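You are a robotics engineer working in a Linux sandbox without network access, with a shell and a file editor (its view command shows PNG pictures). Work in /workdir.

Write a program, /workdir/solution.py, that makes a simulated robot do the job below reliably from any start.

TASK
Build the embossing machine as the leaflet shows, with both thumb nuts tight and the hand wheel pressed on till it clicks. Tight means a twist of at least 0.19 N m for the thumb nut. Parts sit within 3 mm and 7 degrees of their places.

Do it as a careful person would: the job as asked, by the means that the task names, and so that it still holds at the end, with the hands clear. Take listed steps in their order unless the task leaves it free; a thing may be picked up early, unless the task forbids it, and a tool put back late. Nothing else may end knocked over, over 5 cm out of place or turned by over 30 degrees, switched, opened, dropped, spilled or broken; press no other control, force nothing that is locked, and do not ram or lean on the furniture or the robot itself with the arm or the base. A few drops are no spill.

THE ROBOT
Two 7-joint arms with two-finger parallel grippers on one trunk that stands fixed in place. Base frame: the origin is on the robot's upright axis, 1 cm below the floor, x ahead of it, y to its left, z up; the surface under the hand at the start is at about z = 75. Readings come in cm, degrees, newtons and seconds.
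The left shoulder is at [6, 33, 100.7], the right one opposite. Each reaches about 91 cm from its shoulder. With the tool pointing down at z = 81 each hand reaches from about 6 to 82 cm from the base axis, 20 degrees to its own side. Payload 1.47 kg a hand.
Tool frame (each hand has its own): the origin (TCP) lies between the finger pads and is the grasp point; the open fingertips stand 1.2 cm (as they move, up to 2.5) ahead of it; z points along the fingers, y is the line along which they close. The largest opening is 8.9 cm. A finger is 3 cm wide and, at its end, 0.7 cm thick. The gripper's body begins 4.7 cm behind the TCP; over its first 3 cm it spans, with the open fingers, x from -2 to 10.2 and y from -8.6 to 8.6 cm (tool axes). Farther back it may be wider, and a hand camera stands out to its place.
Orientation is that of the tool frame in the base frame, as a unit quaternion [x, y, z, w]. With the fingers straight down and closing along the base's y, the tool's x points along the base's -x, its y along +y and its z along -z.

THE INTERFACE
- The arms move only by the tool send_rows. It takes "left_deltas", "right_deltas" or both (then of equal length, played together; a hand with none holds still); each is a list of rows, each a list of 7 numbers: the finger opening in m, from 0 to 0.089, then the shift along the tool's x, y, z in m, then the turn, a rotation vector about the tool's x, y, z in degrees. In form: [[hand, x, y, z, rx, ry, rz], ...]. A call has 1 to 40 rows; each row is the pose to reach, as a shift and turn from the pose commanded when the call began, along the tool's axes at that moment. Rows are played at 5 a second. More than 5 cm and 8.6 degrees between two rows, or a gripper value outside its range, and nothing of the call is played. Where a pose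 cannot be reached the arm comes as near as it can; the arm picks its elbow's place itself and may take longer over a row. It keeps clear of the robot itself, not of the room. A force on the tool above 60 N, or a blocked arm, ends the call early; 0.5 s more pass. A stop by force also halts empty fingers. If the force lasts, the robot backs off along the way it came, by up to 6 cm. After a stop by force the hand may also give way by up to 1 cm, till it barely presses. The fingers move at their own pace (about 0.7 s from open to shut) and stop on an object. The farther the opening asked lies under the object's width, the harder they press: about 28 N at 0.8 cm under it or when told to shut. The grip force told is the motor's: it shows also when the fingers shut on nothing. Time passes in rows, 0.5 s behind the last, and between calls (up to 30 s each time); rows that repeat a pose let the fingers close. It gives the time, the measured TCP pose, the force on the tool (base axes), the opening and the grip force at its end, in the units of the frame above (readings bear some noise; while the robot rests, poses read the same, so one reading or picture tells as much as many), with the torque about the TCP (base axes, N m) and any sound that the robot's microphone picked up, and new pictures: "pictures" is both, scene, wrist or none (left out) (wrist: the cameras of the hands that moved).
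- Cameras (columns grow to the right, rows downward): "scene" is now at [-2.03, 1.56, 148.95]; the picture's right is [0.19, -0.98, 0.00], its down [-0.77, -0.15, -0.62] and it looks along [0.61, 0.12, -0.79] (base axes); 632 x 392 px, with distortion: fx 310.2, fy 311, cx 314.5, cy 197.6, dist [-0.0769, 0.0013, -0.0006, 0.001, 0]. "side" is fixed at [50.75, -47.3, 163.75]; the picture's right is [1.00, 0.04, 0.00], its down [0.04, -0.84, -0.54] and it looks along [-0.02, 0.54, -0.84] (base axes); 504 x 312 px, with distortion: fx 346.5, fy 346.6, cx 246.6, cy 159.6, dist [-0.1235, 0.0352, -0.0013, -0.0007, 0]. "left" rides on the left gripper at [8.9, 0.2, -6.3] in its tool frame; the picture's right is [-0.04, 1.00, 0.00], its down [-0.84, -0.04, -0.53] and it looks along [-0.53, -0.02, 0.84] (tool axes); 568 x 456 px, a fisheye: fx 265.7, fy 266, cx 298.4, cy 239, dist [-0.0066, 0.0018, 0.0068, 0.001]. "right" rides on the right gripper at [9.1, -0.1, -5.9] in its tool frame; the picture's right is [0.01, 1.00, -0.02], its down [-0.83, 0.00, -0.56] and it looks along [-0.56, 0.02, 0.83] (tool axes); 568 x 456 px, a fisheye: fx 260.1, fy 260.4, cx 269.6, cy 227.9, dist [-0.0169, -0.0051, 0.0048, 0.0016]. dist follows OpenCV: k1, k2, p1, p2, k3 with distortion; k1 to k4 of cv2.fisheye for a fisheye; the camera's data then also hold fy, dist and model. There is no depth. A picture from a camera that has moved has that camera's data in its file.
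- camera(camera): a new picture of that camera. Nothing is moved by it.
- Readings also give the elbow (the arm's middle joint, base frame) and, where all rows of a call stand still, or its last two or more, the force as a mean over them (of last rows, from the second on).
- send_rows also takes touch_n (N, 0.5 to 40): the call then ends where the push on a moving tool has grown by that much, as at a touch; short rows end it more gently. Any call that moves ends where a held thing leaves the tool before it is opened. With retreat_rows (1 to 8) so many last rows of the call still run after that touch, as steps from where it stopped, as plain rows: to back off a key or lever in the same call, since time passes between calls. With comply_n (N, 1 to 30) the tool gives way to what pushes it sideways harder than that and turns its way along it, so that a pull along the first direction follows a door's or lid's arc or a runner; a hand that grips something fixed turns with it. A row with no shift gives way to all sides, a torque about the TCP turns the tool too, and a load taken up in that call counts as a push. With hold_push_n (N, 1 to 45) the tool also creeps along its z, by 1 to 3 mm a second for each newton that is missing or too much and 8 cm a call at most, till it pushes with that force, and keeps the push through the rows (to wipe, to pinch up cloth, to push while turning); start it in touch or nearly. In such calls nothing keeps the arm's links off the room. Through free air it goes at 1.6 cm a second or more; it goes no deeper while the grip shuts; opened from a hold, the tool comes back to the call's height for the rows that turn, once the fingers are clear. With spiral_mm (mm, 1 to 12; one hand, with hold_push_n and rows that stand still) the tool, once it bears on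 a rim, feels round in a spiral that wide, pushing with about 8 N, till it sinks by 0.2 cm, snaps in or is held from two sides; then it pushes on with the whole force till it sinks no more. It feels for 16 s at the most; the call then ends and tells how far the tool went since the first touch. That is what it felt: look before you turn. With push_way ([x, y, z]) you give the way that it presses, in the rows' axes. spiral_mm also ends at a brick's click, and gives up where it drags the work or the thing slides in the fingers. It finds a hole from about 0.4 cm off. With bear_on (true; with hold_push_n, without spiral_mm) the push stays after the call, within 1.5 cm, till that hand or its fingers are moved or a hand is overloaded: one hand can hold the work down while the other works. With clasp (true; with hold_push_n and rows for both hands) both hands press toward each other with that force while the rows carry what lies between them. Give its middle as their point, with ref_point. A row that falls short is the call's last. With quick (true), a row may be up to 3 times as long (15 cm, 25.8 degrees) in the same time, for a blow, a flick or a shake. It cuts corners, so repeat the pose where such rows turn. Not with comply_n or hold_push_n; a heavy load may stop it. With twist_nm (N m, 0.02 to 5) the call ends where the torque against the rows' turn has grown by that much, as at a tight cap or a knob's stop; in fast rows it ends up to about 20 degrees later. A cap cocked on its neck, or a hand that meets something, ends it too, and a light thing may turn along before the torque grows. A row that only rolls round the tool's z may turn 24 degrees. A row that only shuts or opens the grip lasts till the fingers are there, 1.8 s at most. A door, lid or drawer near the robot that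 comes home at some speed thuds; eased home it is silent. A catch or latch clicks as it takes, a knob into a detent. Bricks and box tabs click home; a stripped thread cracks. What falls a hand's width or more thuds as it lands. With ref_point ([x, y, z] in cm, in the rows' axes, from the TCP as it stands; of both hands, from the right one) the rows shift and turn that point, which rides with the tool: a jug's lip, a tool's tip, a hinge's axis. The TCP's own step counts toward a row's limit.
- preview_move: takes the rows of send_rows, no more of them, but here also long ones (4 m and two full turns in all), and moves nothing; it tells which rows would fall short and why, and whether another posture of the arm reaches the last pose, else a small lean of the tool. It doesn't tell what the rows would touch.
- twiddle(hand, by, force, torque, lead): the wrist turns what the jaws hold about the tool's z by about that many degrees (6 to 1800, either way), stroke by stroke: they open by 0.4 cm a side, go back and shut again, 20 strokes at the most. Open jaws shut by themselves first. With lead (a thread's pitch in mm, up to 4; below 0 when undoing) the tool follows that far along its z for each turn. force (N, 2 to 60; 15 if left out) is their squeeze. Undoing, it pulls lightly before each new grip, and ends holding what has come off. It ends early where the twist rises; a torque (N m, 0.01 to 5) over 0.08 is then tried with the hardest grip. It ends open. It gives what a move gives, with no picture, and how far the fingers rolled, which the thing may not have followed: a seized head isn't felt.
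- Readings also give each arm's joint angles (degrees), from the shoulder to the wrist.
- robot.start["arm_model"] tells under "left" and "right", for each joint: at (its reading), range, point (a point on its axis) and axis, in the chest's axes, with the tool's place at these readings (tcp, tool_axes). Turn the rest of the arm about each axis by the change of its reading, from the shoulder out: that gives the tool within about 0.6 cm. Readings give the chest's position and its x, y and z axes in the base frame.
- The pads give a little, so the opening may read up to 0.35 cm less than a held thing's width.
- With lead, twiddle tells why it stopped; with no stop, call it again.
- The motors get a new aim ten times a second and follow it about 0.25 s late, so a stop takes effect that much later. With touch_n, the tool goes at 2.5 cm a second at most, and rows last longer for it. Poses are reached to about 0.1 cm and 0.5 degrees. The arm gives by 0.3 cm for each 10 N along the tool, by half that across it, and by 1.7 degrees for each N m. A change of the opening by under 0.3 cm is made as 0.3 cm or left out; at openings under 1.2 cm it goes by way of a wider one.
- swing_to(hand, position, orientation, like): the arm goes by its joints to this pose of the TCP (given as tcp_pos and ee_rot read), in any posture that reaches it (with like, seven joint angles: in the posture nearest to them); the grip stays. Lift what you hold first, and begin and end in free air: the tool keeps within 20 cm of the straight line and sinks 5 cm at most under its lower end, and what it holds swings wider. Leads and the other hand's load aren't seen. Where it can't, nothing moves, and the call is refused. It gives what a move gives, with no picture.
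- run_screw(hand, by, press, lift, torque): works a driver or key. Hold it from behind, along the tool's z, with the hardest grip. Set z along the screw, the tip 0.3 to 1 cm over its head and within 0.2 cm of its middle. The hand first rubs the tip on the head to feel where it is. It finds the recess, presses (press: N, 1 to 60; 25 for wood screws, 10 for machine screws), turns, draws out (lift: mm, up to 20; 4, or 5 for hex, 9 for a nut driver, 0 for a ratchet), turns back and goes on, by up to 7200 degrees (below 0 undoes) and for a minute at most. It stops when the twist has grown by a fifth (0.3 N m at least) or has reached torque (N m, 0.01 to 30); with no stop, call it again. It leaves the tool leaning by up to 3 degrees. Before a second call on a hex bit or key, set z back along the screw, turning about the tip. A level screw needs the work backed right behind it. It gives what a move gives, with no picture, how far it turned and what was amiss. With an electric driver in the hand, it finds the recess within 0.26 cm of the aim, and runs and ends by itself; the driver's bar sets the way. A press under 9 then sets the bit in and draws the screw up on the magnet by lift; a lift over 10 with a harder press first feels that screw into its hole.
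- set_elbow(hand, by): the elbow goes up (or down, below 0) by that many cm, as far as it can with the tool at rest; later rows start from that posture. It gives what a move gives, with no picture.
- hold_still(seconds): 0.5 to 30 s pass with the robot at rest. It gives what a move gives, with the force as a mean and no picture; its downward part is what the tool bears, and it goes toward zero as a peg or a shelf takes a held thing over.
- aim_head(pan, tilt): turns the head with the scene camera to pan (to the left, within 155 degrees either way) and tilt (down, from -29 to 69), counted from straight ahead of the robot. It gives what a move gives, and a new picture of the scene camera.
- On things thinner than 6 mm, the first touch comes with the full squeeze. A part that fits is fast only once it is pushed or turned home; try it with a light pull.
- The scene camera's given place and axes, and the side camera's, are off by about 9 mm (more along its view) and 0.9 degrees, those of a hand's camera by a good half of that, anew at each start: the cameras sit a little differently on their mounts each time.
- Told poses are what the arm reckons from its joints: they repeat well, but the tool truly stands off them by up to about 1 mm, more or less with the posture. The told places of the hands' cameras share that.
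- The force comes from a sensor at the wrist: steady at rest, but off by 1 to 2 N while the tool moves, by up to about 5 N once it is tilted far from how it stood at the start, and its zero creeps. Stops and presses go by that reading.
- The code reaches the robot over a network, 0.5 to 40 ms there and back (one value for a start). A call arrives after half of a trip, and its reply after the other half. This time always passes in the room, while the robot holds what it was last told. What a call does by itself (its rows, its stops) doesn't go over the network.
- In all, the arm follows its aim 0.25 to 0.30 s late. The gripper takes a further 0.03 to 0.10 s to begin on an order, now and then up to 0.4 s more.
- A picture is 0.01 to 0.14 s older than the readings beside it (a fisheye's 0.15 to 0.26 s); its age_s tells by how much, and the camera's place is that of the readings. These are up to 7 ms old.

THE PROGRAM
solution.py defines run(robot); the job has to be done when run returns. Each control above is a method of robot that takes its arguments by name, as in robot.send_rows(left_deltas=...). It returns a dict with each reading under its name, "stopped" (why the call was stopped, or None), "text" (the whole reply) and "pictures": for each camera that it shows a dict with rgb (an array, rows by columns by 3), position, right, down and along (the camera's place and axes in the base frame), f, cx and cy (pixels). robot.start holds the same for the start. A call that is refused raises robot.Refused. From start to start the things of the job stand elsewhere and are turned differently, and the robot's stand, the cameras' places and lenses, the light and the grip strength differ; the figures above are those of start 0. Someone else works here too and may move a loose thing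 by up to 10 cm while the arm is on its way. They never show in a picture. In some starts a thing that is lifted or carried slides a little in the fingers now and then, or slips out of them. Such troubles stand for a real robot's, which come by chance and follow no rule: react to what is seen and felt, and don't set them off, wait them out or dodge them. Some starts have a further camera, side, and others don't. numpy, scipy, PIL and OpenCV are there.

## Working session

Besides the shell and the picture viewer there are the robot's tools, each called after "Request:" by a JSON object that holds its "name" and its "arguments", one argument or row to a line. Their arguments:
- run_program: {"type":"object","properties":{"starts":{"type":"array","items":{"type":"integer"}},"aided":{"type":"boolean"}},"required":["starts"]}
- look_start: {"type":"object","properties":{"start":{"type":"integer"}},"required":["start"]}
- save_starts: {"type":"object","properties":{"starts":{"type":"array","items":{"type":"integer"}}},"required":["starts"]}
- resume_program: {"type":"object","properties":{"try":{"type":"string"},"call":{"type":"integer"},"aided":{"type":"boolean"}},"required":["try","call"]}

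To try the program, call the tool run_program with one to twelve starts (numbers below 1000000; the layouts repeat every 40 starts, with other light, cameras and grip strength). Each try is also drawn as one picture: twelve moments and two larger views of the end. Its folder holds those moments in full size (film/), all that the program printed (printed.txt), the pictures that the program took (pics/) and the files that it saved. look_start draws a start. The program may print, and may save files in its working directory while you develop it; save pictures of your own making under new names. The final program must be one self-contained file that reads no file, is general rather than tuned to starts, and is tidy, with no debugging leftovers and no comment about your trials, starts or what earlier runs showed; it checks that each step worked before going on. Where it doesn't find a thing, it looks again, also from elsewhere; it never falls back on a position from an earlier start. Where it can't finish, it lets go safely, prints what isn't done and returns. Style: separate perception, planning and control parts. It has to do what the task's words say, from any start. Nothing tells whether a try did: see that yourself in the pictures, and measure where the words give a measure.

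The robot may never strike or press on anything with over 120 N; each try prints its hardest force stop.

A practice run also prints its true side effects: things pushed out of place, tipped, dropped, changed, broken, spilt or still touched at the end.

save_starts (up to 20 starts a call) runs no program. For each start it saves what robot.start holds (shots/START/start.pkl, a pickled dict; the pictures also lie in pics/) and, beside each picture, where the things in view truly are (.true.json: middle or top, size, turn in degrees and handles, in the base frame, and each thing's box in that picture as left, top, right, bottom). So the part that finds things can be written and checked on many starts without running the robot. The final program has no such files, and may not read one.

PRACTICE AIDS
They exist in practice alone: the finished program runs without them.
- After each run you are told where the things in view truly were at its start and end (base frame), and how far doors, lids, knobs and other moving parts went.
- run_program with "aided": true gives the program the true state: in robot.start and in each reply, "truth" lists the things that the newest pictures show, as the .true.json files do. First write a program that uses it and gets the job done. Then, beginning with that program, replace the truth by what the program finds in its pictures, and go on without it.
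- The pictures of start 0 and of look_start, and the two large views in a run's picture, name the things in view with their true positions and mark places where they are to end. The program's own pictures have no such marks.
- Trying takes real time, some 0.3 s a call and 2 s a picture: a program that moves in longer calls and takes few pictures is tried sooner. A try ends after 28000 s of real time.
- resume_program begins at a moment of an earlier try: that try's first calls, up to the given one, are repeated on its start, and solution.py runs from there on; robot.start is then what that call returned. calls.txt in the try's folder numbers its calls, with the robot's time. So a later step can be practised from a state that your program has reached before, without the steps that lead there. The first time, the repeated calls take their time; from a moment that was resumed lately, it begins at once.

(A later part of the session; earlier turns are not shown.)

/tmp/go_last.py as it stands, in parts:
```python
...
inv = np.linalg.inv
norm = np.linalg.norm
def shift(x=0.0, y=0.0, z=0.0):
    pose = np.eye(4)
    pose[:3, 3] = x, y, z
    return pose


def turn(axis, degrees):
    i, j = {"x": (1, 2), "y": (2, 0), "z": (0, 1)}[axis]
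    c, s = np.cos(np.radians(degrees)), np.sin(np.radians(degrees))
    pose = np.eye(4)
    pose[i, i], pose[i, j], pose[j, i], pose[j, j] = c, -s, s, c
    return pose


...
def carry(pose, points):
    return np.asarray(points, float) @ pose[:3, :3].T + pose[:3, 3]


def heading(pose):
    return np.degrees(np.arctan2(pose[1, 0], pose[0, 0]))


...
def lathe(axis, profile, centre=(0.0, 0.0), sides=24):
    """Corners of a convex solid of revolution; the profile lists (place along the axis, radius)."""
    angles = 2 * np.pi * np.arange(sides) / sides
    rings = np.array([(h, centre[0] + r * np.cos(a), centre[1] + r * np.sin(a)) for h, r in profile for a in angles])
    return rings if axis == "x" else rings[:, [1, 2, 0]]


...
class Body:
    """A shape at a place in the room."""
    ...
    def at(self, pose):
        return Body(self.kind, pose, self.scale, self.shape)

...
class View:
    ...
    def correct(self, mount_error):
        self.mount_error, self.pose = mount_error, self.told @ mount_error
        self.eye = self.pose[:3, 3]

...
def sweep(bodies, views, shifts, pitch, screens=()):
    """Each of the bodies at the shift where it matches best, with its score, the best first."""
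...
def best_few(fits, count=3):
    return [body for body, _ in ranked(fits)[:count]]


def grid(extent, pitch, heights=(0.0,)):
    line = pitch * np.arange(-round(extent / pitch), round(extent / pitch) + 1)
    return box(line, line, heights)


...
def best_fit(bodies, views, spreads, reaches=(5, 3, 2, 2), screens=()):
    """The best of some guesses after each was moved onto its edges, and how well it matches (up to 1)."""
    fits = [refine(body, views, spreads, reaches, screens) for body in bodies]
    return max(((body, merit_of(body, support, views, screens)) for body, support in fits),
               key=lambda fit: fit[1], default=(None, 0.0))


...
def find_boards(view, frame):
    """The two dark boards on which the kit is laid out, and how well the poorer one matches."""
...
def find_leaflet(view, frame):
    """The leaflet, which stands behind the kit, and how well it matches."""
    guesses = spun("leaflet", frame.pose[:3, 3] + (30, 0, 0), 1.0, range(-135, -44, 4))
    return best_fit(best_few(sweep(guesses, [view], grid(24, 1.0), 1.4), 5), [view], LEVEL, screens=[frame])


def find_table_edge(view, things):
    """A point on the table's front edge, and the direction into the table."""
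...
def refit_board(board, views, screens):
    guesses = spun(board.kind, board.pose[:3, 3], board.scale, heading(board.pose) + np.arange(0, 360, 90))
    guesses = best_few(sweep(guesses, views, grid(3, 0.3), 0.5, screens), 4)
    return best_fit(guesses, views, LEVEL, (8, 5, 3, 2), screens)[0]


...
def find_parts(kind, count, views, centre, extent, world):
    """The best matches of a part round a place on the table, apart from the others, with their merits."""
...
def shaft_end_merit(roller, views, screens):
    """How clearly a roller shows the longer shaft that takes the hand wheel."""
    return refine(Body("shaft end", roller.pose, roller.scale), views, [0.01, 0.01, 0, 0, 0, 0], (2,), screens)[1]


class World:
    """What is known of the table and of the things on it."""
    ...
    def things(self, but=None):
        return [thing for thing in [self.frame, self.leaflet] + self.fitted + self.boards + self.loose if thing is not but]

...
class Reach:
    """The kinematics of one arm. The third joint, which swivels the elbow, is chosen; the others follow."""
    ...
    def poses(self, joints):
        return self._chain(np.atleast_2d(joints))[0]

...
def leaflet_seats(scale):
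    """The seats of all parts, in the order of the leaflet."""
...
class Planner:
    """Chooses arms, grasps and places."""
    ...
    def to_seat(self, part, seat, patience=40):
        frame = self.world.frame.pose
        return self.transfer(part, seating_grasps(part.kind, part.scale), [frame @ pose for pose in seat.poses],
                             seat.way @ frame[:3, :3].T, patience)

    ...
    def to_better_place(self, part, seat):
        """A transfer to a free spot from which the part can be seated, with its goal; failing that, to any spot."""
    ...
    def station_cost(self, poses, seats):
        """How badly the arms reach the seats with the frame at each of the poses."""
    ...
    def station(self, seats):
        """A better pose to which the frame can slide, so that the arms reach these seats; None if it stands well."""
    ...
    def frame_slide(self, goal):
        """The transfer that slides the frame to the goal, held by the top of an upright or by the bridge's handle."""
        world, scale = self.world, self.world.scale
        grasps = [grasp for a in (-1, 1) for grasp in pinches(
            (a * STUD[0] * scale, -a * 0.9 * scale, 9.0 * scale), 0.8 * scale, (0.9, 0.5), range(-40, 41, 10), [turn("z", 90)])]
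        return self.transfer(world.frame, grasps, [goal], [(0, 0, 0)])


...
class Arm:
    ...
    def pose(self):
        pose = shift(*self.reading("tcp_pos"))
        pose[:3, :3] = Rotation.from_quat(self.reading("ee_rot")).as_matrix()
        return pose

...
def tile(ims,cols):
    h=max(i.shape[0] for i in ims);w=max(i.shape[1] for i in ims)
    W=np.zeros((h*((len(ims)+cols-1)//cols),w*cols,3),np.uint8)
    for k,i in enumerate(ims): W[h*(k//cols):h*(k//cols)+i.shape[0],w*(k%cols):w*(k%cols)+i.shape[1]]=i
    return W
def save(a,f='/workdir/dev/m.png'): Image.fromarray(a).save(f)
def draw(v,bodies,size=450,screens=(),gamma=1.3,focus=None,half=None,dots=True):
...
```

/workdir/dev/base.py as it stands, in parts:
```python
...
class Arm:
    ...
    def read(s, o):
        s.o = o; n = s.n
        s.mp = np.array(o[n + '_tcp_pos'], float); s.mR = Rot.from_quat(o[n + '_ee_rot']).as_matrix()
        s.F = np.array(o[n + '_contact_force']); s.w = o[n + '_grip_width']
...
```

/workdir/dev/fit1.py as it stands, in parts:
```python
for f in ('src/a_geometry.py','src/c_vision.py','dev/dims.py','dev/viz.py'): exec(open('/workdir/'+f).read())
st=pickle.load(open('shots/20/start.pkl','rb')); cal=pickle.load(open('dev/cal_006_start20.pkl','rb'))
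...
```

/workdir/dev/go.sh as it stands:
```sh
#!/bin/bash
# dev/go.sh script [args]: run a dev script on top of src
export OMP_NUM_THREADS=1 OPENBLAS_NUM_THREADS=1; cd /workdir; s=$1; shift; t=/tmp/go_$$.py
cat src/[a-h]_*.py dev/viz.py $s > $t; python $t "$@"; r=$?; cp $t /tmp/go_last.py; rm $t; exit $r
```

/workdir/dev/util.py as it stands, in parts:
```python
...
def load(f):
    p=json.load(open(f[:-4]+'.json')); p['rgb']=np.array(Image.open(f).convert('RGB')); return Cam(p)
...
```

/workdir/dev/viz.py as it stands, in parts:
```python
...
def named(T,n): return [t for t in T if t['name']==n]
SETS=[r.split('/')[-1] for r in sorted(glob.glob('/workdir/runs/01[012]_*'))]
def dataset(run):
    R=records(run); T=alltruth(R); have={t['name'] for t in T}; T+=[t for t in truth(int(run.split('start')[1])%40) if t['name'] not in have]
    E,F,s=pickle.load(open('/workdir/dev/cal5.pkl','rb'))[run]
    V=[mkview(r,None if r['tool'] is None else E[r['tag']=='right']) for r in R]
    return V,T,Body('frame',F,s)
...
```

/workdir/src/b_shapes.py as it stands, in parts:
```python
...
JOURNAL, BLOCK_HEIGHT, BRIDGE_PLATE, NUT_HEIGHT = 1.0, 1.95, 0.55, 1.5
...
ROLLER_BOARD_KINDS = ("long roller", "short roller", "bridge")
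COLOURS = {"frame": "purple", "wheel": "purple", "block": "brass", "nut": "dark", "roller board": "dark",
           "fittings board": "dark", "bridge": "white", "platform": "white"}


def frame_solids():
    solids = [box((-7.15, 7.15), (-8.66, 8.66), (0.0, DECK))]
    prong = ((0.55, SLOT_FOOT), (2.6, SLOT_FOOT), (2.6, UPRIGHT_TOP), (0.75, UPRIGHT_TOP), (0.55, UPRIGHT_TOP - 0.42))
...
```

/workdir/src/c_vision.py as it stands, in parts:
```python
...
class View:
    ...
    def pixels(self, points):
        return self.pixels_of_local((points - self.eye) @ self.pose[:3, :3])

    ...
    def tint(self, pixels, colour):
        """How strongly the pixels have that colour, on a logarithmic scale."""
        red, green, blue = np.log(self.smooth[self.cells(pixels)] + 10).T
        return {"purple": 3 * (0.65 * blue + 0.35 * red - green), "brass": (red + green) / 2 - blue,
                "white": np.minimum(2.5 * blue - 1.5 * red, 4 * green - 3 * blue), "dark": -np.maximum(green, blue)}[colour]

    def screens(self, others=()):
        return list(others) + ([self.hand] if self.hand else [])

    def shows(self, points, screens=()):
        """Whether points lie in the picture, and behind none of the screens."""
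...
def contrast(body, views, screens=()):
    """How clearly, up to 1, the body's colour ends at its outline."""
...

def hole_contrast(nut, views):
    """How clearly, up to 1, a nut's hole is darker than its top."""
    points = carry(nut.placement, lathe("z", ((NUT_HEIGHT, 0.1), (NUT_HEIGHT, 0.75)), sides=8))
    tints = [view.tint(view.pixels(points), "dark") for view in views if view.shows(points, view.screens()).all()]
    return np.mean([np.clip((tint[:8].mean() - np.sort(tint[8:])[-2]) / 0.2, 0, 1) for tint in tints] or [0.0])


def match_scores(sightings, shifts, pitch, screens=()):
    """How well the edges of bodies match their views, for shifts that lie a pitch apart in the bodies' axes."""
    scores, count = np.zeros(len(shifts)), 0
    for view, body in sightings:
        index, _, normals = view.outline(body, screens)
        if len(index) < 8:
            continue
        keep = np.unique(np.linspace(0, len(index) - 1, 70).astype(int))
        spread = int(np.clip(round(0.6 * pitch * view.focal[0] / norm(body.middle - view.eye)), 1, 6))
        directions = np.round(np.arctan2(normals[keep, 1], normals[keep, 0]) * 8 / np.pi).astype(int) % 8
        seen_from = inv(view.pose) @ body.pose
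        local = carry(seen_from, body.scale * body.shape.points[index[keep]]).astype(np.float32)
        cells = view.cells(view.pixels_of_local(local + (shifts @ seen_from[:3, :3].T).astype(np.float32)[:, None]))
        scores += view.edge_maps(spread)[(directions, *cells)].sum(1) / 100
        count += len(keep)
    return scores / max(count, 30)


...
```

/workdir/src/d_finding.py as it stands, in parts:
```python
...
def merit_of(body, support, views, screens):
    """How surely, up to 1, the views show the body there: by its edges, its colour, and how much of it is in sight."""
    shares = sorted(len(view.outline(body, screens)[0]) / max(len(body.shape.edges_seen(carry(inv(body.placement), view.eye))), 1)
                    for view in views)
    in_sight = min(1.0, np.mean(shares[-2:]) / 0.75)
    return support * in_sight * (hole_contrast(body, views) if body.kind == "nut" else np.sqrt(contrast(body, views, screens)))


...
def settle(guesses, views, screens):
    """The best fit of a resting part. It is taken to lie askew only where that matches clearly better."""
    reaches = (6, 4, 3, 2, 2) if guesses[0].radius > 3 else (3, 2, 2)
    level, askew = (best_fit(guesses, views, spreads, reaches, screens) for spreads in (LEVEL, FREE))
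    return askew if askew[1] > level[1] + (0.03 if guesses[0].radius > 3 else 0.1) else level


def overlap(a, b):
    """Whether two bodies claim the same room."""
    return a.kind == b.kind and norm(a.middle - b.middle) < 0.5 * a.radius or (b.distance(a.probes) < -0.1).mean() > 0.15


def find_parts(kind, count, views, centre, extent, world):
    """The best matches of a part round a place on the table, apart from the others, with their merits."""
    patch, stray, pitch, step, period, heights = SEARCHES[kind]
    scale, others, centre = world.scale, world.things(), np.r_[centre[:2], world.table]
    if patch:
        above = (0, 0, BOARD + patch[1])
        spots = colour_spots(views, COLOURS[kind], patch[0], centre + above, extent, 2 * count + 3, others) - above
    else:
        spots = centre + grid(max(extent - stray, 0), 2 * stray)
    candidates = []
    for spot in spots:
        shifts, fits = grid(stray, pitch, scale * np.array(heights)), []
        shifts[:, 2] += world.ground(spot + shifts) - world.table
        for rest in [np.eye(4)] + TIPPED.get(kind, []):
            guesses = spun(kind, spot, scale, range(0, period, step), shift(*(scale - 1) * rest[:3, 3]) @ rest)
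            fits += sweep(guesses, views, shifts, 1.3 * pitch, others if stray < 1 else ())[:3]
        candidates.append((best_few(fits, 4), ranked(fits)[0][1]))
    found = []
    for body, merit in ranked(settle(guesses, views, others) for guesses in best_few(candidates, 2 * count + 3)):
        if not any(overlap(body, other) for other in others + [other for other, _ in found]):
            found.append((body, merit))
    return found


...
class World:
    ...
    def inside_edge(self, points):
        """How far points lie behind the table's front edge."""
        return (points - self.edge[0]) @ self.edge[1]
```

View /workdir/dev/m.png

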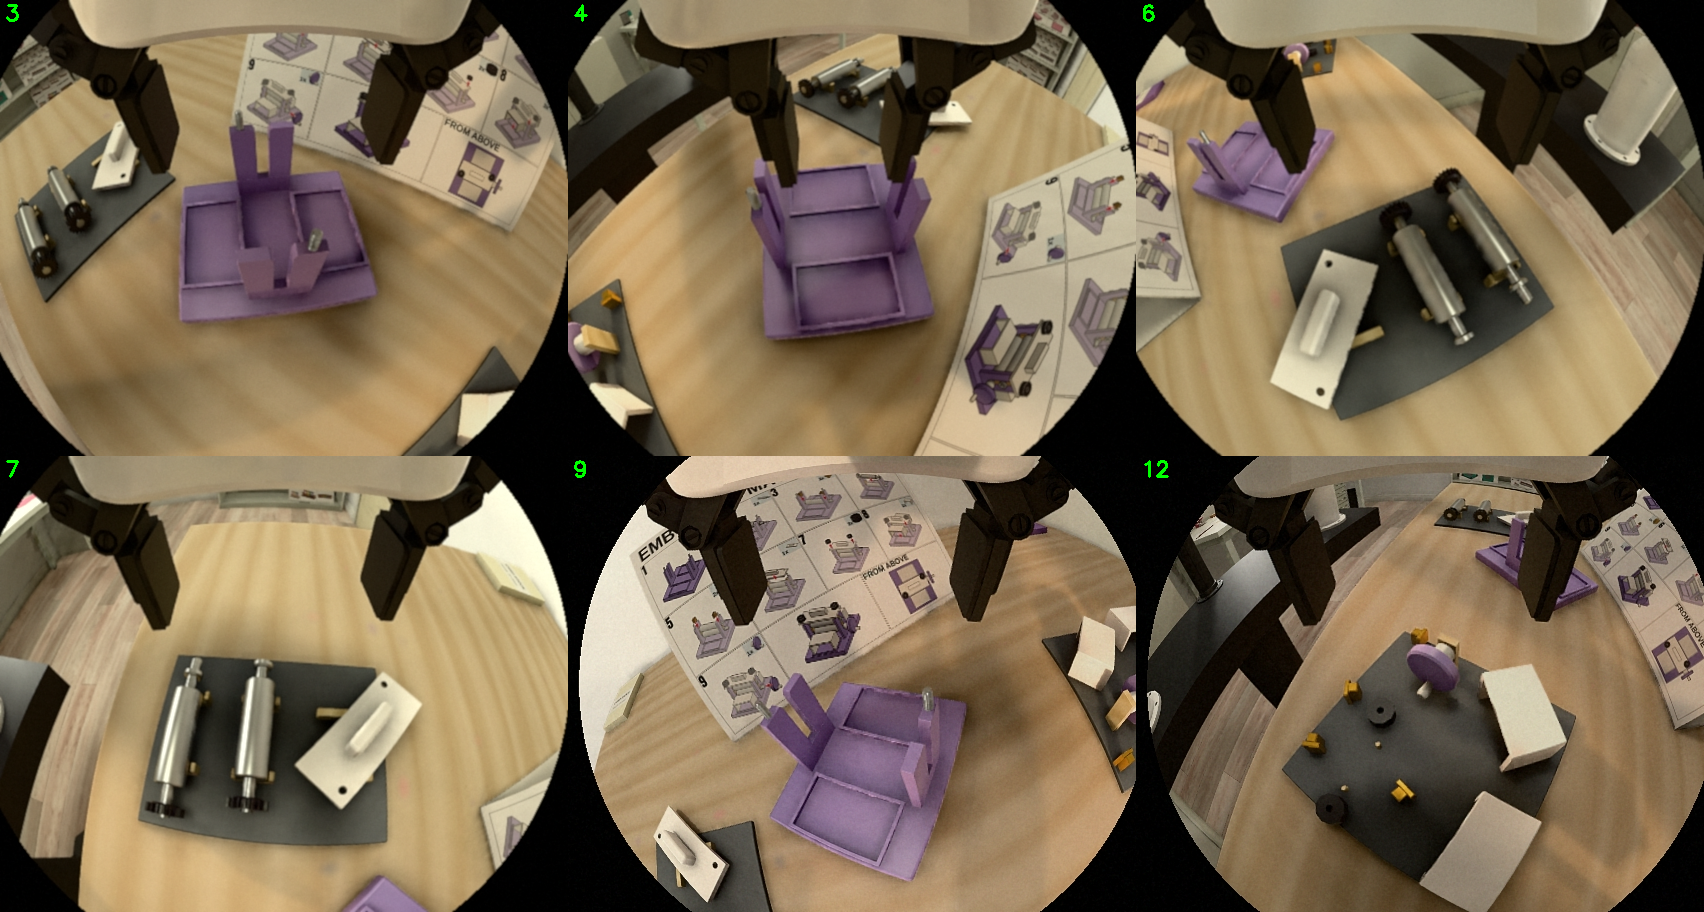

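```bash
cd /workdir && cat >> dev/viz.py <<'E'
NM={'platform':'feed platform','bridge':'top bridge','wheel':'hand wheel','nut':'thumb nut','block':'bearing block','frame':'embosser frame'}
def pack(w):
    b=lambda x:(x.kind,x.pose,x.scale)
    return dict(frame=b(w.frame),leaflet=b(w.leaflet),boards=[b(x) for x in w.boards],loose=[b(x) for x in w.loose],built={k:b(x) for k,x in w.built.items()},edge=w.edge,table=w.table)
def unpack(d):
    w=World(Body(*d['frame']),Body(*d['leaflet'])); w.boards=[Body(*x) for x in d['boards']]; w.loose=[Body(*x) for x in d['loose']]; w.built={k:Body(*x) for k,x in d['built'].items()}; w.edge=d['edge']; w.table=d['table']; return w
def reaches_of(n):
    s=pickle.load(open(f'/workdir/shots/{n%40}/start.pkl','rb')); chest=shift(*s['chest position']); chest[:3,:3]=np.array(s['chest axes']).T
    return {k:Reach(s['arm_model'][k],chest) for k in ('left','right')}
E
cat > dev/t6.py <<'E'
for run in [r for r in SETS if len(sys.argv)<2 or r[9:] in sys.argv[1:]]:
    V,T,F=dataset(run); z=F.pose[2,3]; print(run[9:],end=' '); t0=time.time(); v=V[2]
    f,_=best_fit(best_few(sweep([F],[v],grid(4,.4),.5)),[v],[2,2,0,0,0,1]); v.correct(inv(v.told)@shift(*(F.middle-f.middle))@v.told)
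    B,_=find_boards(v,F); l,sup=find_leaflet(v,F); w=World(F,l); w.edge=find_table_edge(v,B+[F])
    w.boards=[refit_board(b,vs,[F]) for b,vs in zip(B,(V[6:9],V[12:15]))]
    for B,vs,kinds in ((w.boards[0],V[6:9],(('bridge',1),('short roller',2))),(w.boards[1],V[12:15],(('platform',2),('wheel',1),('block',4),('nut',2)))):
        for k,n in kinds:
            fs=find_parts(k,n,vs,B.pose[:3,3],9 if 'roller' in k else 20,w); s=''
            for i,(b,m) in enumerate(fs[:n+1]):
                if k=='short roller':
                    e=shaft_end_merit(b,vs,w.things()); s+=f' ({e:.2f})'
                    if e>.135: b=Body('long roller',b.pose,b.scale); fs[i]=b,m
                d=min(norm(b.middle-t['centre']) for t in named(T,NM.get(k,b.kind))); s+=f' {m:.2f}'+(f'/{d:.1f}' if d<1 else 'x')
            print(f'|{k[:3]}{s}'.replace(' 0.',' .').replace('/0.','/.'),end='',flush=True); w.loose+=[b for b,m in fs[:n]]
    print(f' {time.time()-t0:.0f}s'); pickle.dump(pack(w),open(f'dev/worlds/{run[9:]}.pkl','wb'))
E
mkdir -p dev/worlds; (dev/go.sh dev/t6.py 1 15 0 10 11 12 13 > /tmp/o1 2>&1 &  dev/go.sh dev/t6.py 14 17 2 3 4 5 7 > /tmp/o2 2>&1; wait); cat /tmp/o1 /tmp/o2
```

```text
1 |bri .78/.4 .04x|sho (0.55) .59/.3 (0.01) .52/.3 (0.02) .26x|pla .77/.2 .63/.2 .24x|whe .66/.2 .12x|blo .68/.3 .64/.3 .59/.3 .56/.3 .19x|nut .76/.3 .67/.3 .00x 20s
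15 |bri .79/.1 .42x|sho (0.37) .51/.1 (0.01) .41/.2 (0.00) .21x|pla .77/.2 .76/.2 .25x|whe .64/.0 .19x|blo .70/.1 .67/.2 .59/.1 .54/.1 .17x|nut .79/.1 .72/.1 .00x 20s
0 |bri .76/.2 .14x|sho (0.01) .51/.2 (0.34) .46/.3 (0.00) .34x|pla .82/.1 .72/.1 .14x|whe .75/.2 .11x|blo .61/.1 .59/.2 .59/.1 .58/.1 .22x|nut .79/.1 .74/.1 .10x 19s
10 |bri .68/.2 .28x|sho (0.01) .54/.5 (0.13) .43x (0.06) .32x|pla .69/.0 .61/.2 .18x|whe .54/.1 .08x|blo .59/.1 .59/.1 .55/.1 .55/.0 .13x|nut .59/.0 .57/.1 .02x 19s
11 |bri .83/.1 .16x|sho (0.43) .53/.1 (0.10) .50/.2 (0.05) .31x|pla .62/.2 .09x .07x|whe .42/.3 .18x|blo .62/.1 .48/.2 .43/.3 .42/.1 .14x|nut .54/.1 .44/.1 .04x 19s
12 |bri .80/.2 .18x|sho (0.12) .54/.1 (0.27) .53/.1 (0.13) .31x|pla .76/.2 .56/.1 .10x|whe .45/.2 .17x|blo .53/.3 .50/.0 .48/.2 .43/.1 .10x|nut .59/.1 .25x .00/.4 19s
13 |bri .78/.3 .30x|sho (0.17) .60x (0.54) .57/.3 (0.07) .26x|pla .16x .08x .05x|whe .52/.6 .15x|blo .64/.6 .48/.1 .15x .12x .10x|nut .21x .00x .00x 19s
14 |bri .58/.1 .25x|sho (0.29) .47/.3 (0.01) .45/.1 (0.00) .23x|pla .75/.1 .17x .15x|whe .60/.2 .17x|blo .55/.2 .36/.6 .20x .17x .17x|nut .00x .00x .00x 20s
17 |bri .61/.1 .30x|sho (0.33) .50/.1 (0.06) .49/.2 (0.16) .24x|pla .71/.2 .63/.1 .16x|whe .63/.1 .13x|blo .55/.2 .52/.2 .50/.2 .29/.6 .25x|nut .63/.2 .62/.1 .00x 19s
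2 |bri .76/.1 .29x|sho (0.04) .57/.1 (0.30) .55/.2 (0.01) .25x|pla .74/.1 .74/.1 .19x|whe .67/.1 .10x|blo .63/.1 .60/.1 .56/.0 .25x .23/.4|nut .77/.1 .72/.1 .00x 19s
3 |bri .85/.2 .08x|sho (0.06) .62/.2 (0.40) .59/.2 (0.12) .31x|pla .73/.1 .67/.1 .08x|whe .57/.1 .14x|blo .66/.2 .65/.2 .53/.2 .47/.2 .12x|nut .63/.1 .63/.2 .13x 19s
4 |bri .84/.1 .18x|sho (0.07) .57/.2 (0.27) .35/.4|pla .75/.1 .75/.1 .11x|whe .67/.0 .15x|blo .69/.1 .69/.1 .61/.1 .59/.1 .23x|nut .78/.1 .69/.1 .23x 20s
5 |bri .78/.2 .19x|sho (0.39) .59/.3 (0.03) .55/.4 (0.00) .25x|pla .56/.2 .52/.2 .09x|whe .52/.1 .07x|blo .55/.1 .52/.1 .51/.1 .48/.1 .26x|nut .62/.2 .62/.1 .02x 19s
7 |bri .80/.2 .06x|sho (0.55) .64/.3 (0.06) .59/.2 (0.11) .43x|pla .79/.1 .78/.2 .13x|whe .63/.2 .10x|blo .63/.1 .61/.2 .58/.0 .51/.0 .26x|nut .66/.1 .64/.0 .00x 19s
```

```bash
cd /workdir && cat > /tmp/a.py <<'E'
ims=[]
for n,ix in ((13,(12,13,14)),(14,(12,13,14)),(11,(12,13,14)),(10,(6,7,8))):
    V,T,F=dataset(f'011_start{n}'); w=unpack(pickle.load(open(f'dev/worlds/{n}.pkl','rb')))
    ims+=[draw(V[i],w.boards+w.loose,480,focus='all')[50:430] for i in ix]
    print(n,[(b.pose[:2,3].round(1),round(heading(b.pose))) for b in w.boards],[(t['centre'],t['yaw']) for t in T if 'board' in t['name']])
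save(tile(ims,3))
E
dev/go.sh /tmp/a.py
```

```text
13 [(array([68.9, 13.3]), -75), (array([ 57.3, -40.3]), -97)] [([57.2, -40.3, 77.3], -97.0), ([68.8, 13.3, 75.8], -75.0)]
14 [(array([56.5, 50. ]), -89), (array([69.6, -2.9]), -62)] [([56.4, 50.0, 75.5], -89.0), ([69.6, -2.8, 76.9], -62.0)]
11 [(array([73.3, 26.2]), -104), (array([ 74.1, -23.6]), -85)] [([73.3, 26.2, 74.5], -104.0), ([74.3, -23.6, 76.0], -85.0)]
10 [(array([68. , 34.6]), -91), (array([ 77.6, -17.2]), -80)] [([68.1, 34.7, 75.3], -91.0), ([77.5, -17.2, 76.9], -81.0)]
```

View /workdir/dev/m.png

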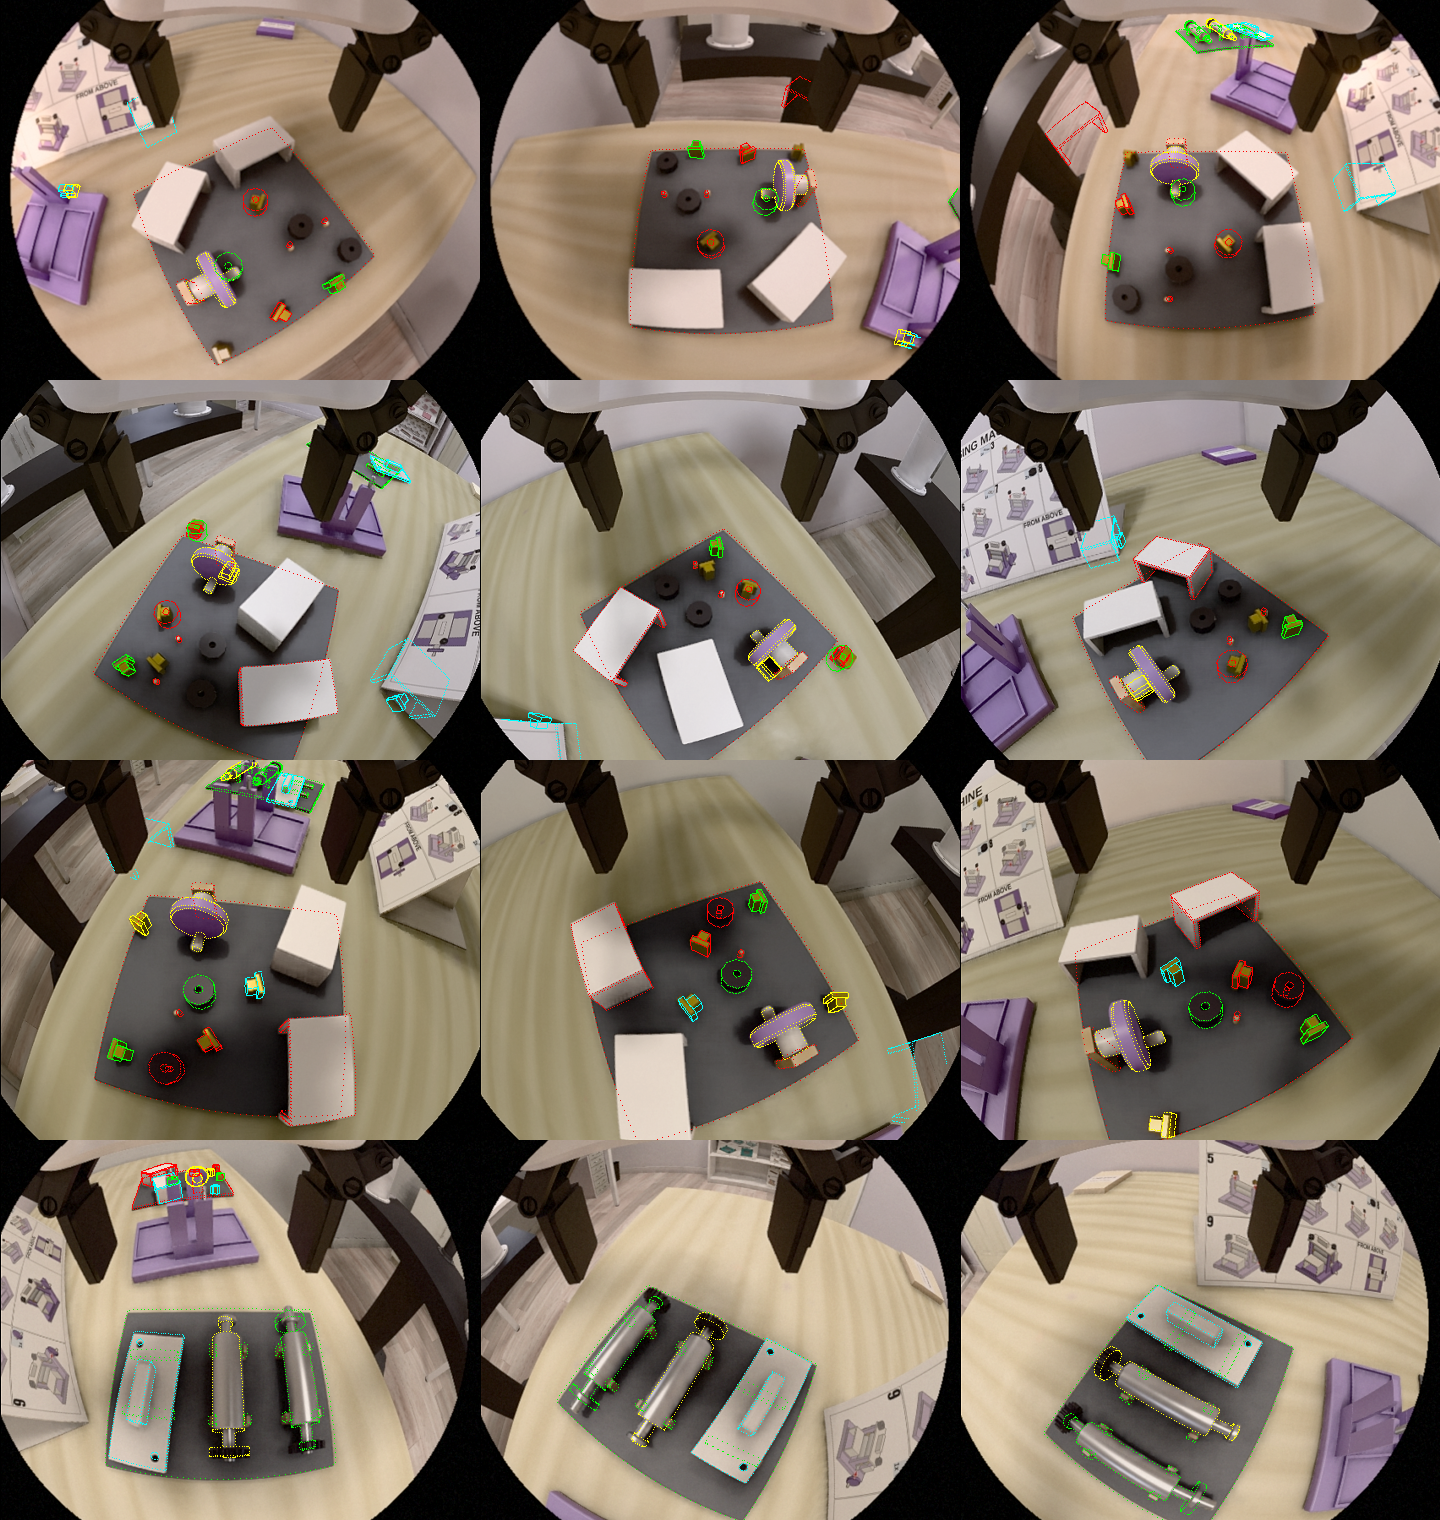

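```bash
cd /workdir && python - <<'E'
import re
p='src/d_finding.py'; s=open(p).read()
s=s.replace("""        if not any(overlap(body, other) for other in others + [other for other, _ in found]):
            found.append((body, merit))""","""        rivals = [world.frame, world.leaflet] + world.fitted + world.loose + [other for other, _ in found]
        if world.inside_edge(body.middle) > 0 and not any(overlap(body, other) for other in rivals):
            found.append((body, merit))""")
s=s.replace("""    return support * in_sight * (hole_contrast(body, views) if body.kind == "nut" else np.sqrt(contrast(body, views, screens)))""",
"""    return support * in_sight * (mark_contrast(body, views) if body.kind in DARK_MARKS else np.sqrt(contrast(body, views, screens)))""")
s=s.replace("""    reaches = (6, 4, 3, 2, 2) if guesses[0].radius > 3 else (3, 2, 2)
""","""    reaches = (6, 4, 3, 2, 2) if guesses[0].radius > 3 else (3, 2, 2)
    if guesses[0].kind.endswith("roller"):
        guesses = guesses[:3] + [guess.at(guess.pose @ turn("z", 180)) for guess in guesses[:2]]
""")
open(p,'w').write(s)
p='src/c_vision.py'; s=open(p).read()
a=s.index('def hole_contrast'); b=s.index('def match_scores')
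s=s[:a]+'''def mark_contrast(body, views):
    """How clearly, up to 1, a nut's hole is darker than its top, or a roller's gear than its other end."""
    points = carry(body.placement, DARK_MARKS[body.kind])
    tints = [view.tint(view.pixels(points), "dark") for view in views if view.shows(points, view.screens()).all()]
    return np.mean([np.clip((tint[:8].mean() - np.sort(tint[8:])[-2]) / 0.2, 0, 1) for tint in tints] or [0.0])


'''+s[b:]
open(p,'w').write(s)
p='src/b_shapes.py'; s=open(p).read()
s=s.replace('''"bridge": "white", "platform": "white"}
''','''"bridge": "white", "platform": "white"}
# Eight points that look dark, then eight that look lighter.
DARK_MARKS = {"nut": lathe("z", ((NUT_HEIGHT, 0.1), (NUT_HEIGHT, 0.75)), sides=8),
              **dict.fromkeys(("long roller", "short roller"), lathe("x", ((-6.27, 1.1), (6.3, 0.25)), sides=8))}
''')
open(p,'w').write(s)
E
cat > /tmp/a.py <<'E'
for run in SETS:
    V,T,F=dataset(run); f=named(T,'embosser frame')[0]; w=unpack(pickle.load(open(f'dev/worlds/{run[9:]}.pkl','rb')))
    def err(ks): 
        e=[min((b.middle-t['centre'] for t in named(T,NM.get(b.kind,b.kind))),key=norm) for b in w.loose if b.kind in ks]; return np.median(e,0).round(2)
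    print(run[9:],(F.pose[:3,3]-np.r_[f['centre'][:2],f['foot_top_z'][0]]).round(2),err(ROLLER_BOARD_KINDS),err(('block','nut','platform')))
E
(dev/go.sh dev/t6.py 1 15 0 10 11 12 13 > /tmp/o1 2>&1 &  dev/go.sh dev/t6.py 14 17 2 3 4 5 7 > /tmp/o2 2>&1; wait); cat /tmp/o1 /tmp/o2; dev/go.sh /tmp/a.py
```

```text
1 |bri .78/.4 .04x|sho (0.55) .59/.3 (0.01) .52/.3 (0.02) .25x|pla .77/.2 .63/.2 .24x|whe .66/.2 .12x|blo .68/.3 .64/.3 .59/.3 .56/.3 .19x|nut .76/.3 .67/.3 .00x 21s
15 |bri .79/.1 .42x|sho (0.37) .51/.1 (0.03) .43/.2 (0.00) .22x|pla .77/.2 .76/.2 .07x|whe .64/.0 .19x|blo .70/.1 .67/.2 .59/.1 .54/.1 .17x|nut .79/.1 .72/.1 .00x 20s
0 |bri .76/.2 .12x|sho (0.02) .51/.2 (0.34) .46/.3 (0.00) .34x|pla .82/.1 .72/.1 .14x|whe .75/.2 .11x|blo .61/.1 .59/.2 .59/.1 .58/.1 .22x|nut .79/.1 .74/.1 .10x 20s
10 |bri .68/.2 .28x|sho (0.02) .54/.2 (0.32) .39/.3 (0.02) .17x|pla .69/.0 .61/.2 .18x|whe .54/.1 .08x|blo .59/.1 .59/.1 .55/.1 .55/.0 .13x|nut .59/.0 .57/.1 .02x 20s
11 |bri .83/.1 .16x|sho (0.43) .53/.1 (0.10) .50/.2 (0.05) .31x|pla .62/.2 .53/.3 .09x|whe .42/.3 .18x|blo .62/.1 .48/.2 .43/.3 .42/.1 .14x|nut .54/.1 .44/.1 .04x 20s
12 |bri .80/.2 .13x|sho (0.13) .54/.1 (0.27) .53/.1 (0.20) .19x|pla .76/.2 .56/.1 .10x|whe .45/.2 .17x|blo .53/.3 .50/.0 .48/.2 .43/.1 .10x|nut .62/.2 .59/.1 .25x 20s
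13 |bri .78/.3 .00x|sho (0.17) .60x (0.54) .57/.3 (0.00) .23x|pla .68/.4 .57/.4 .08x|whe .52/.6 .15x|blo .64/.6 .52/.4 .48/.1 .41/.7 .15x|nut .83/.4 .75/.4 .21x 22s
14 |bri .58/.1 .02x|sho (0.29) .47/.3 (0.01) .45/.1 (0.00) .23x|pla .83/.1 .75/.1 .17x|whe .60/.2 .17x|blo .67/.1 .64/.1 .55/.2 .36/.6 .20x|nut .76/.1 .64/.1 .00x 20s
17 |bri .61/.1 .30x|sho (0.32) .50/.1 (0.06) .49/.2 (0.03) .23x|pla .71/.2 .63/.1 .16x|whe .63/.1 .13x|blo .55/.2 .52/.2 .50/.2 .29/.6 .25x|nut .63/.2 .62/.1 .00x 20s
2 |bri .76/.1 .29x|sho (0.05) .58/.1 (0.30) .55/.2 (0.03) .27x|pla .74/.1 .74/.1 .19x|whe .67/.1 .10x|blo .63/.1 .60/.1 .56/.0 .25x .23/.4|nut .77/.1 .72/.1 .00x 20s
3 |bri .85/.2 .07x|sho (0.06) .62/.2 (0.40) .59/.2 (0.02) .27x|pla .73/.1 .67/.1 .08x|whe .57/.1 .14x|blo .66/.2 .65/.2 .53/.2 .47/.2 .12x|nut .63/.1 .63/.2 .13x 20s
4 |bri .84/.1 .00x|sho (0.07) .57/.2 (0.27) .35/.4 (0.00) .20x|pla .75/.1 .75/.1 .11x|whe .67/.0 .15x|blo .69/.1 .69/.1 .61/.1 .59/.1 .23x|nut .78/.1 .69/.1 .23x 20s
5 |bri .78/.2 .00x|sho (0.39) .59/.3 (0.03) .55/.4 (0.00) .17x|pla .56/.2 .52/.2 .09x|whe .52/.1 .07x|blo .55/.1 .52/.1 .51/.1 .48/.1 .26x|nut .62/.2 .62/.1 .02x 20s
7 |bri .80/.2 .06x|sho (0.55) .64/.3 (0.06) .59/.2 (0.00) .39x|pla .79/.1 .78/.2 .12x|whe .63/.2 .10x|blo .63/.1 .61/.2 .58/.0 .51/.0 .26x|nut .66/.1 .64/.0 .00x 21s
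1 [-0.01 -0.05 -0.23] [-0.04 -0.15 -0.28] [-0.12  0.   -0.25]
15 [-0.03 -0.01  0.1 ] [0.   0.03 0.14] [0.03 0.01 0.1 ]
0 [-0.04  0.05 -0.05] [-0.01  0.09 -0.17] [-0.03  0.06 -0.08]
10 [-0.01 -0.05  0.04] [ 0.02 -0.17 -0.01] [ 0.   -0.    0.01]
11 [-0.12  0.07 -0.02] [-0.06 -0.09 -0.03] [-0.1   0.11  0.03]
12 [0.05 0.02 0.  ] [-0.06 -0.08  0.05] [-0.03 -0.08 -0.02]
13 [ 0.04  0.   -0.11] [ 0.14  0.01 -0.31] [-0.05  0.07 -0.35]
14 [ 0.07 -0.01  0.17] [ 0.01 -0.07  0.04] [-0.01 -0.07  0.01]
17 [-0.01 -0.05  0.16] [-0.05 -0.04  0.01] [0.02 0.02 0.15]
2 [-0.    0.05  0.02] [-0.03 -0.09 -0.11] [0.03 0.   0.01]
3 [-0.02  0.04 -0.16] [ 0.01 -0.06 -0.13] [-0.04 -0.02 -0.14]
4 [ 0.02 -0.01  0.02] [-0.09 -0.13 -0.  ] [-0.06 -0.05  0.03]
5 [ 0.06  0.   -0.11] [-0.04 -0.09 -0.32] [ 0.03 -0.01 -0.12]
7 [-0.02  0.02 -0.02] [-0.08 -0.05 -0.2 ] [-0.01 -0.06 -0.02]
```

```bash
cd /workdir && cat > dev/p1.py <<'E'
for n in map(int,sys.argv[1:]):
    w=unpack(pickle.load(open(f'dev/worlds/{n}.pkl','rb'))); P=Planner(w,reaches_of(n)); seats=leaflet_seats(w.scale); t0=time.time()
    print(n,'F',w.frame.pose[:2,3].round(),round(heading(w.frame.pose)),end=' ')
    g=P.station(seats)
    if g is not None:
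        tr=P.frame_slide(g); print('->',g[:2,3].round(),round(heading(g)),P.station_cost(np.array([w.frame.pose,g]),seats).round(1),tr and (tr.side[0],round(tr.cost,1)),end=' ')
        if tr: w.frame=w.frame.at(g)
    print(f'{time.time()-t0:.0f}s',end=' | ',flush=True)
    for seat in seats:
        parts=[p for p in w.loose if p.kind==seat.kind]
        plans=[(p,t) for p in parts if (t:=P.to_seat(p,seat))]; s=seat.kind[:2]
        if not plans:
            p=parts[0]
            for k in range(2):
                r=P.to_better_place(p,seat)
                if not r: break
                t,goal=r; w.loose.remove(p); p=p.at(goal); w.loose.append(p); s+=f'[{t.side[0]}{t.cost:.0f}]'
                if (t:=P.to_seat(p,seat)): plans=[(p,t)]; break
        if plans:
            p,t=min(plans,key=lambda x:x[1].cost); s+=f' {t.side[0].upper()}{t.cost:.0f}'; gl=t.goal
        else: s+=' FAIL'; gl=0
        w.loose.remove(p); w.built[seat.name]=p.at(seat.poses[gl]); print(s,end=', ',flush=True)
    print(f'{time.time()-t0:.0f}s')
E
(timeout 550 dev/go.sh dev/p1.py 0 1 15 10  > /tmp/o1 2>&1 &  timeout 550 dev/go.sh dev/p1.py 14 17 2 3 > /tmp/o2 2>&1; wait); cat /tmp/o1 /tmp/o2
```

```text
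0 F [63. 19.] -129 -> [54.  9.] -129 [9.6 0. ] ('l', np.float64(0.1)) 0s | lo L0, bl L2, bl R2, sh L0, bl R2, bl[r0] L2, br L0, nu L1, nu R0, pl R1, pl R1, wh L1, 4s
1 F [71.  9.] -118 -> [63. 11.] -88 [58.2  5.7] ('l', np.float64(0.3)) 1s | lo L0, bl L3, bl[r0] L2, sh L0, bl R7, bl[r0] L2, br L1, nu[r1] L1, nu FAIL, pl[r3] L3, pl R7, wh R1, 9s
15 F [ 70. -21.] -52 -> [ 64. -21.] -52 [51.5  3.6] ('r', np.float64(0.1)) 1s | lo R4, bl R2, bl R4, sh R4, bl[r3] R2, bl[r0] R2, br R9, nu R1, nu R1, pl R1, pl R1, wh R1, 4s
10 F [72. 10.] -78 -> [63. 12.] -78 [116.3   8.1] ('l', np.float64(0.3)) 1s | lo L0, bl[r0] L2, bl[r0] L2, sh L0, bl[r0] L2, bl[r0] L2, br L0, nu FAIL, nu[r0] L0, pl[r8] L3, pl R3, wh R1, 8s
14 F [65. 22.] -52 -> [56. 13.] -72 [62.4  2.7] ('l', np.float64(0.1)) 1s | lo L0, bl R3, bl R3, sh L0, bl R3, bl FAIL, br L1, nu R3, nu R3, pl L1, pl L7, wh FAIL, 10s
17 F [73. -9.] -118 -> [62. -6.] -118 [137.6   0. ] ('r', np.float64(0.2)) 0s | lo L0, bl R2, bl R2, sh L0, bl R5, bl[r0] R2, br L5, nu R0, nu R0, pl R1, pl R1, wh R1, 2s
2 F [ 57. -13.] -122 0s | lo R0, bl R2, bl R4, sh L0, bl[r0] R2, bl[r3] L3, br R0, nu R0, nu R0, pl R1, pl R1, wh R1, 4s
3 F [73.  7.] -104 -> [58.  1.] -89 [144.4   0.9] ('l', np.float64(0.9)) 1s | lo L0, bl R2, bl R2, sh L0, bl R2, bl[r0] R2, br L0, nu R0, nu R0, pl R3, pl R2, wh R1, 3s
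```

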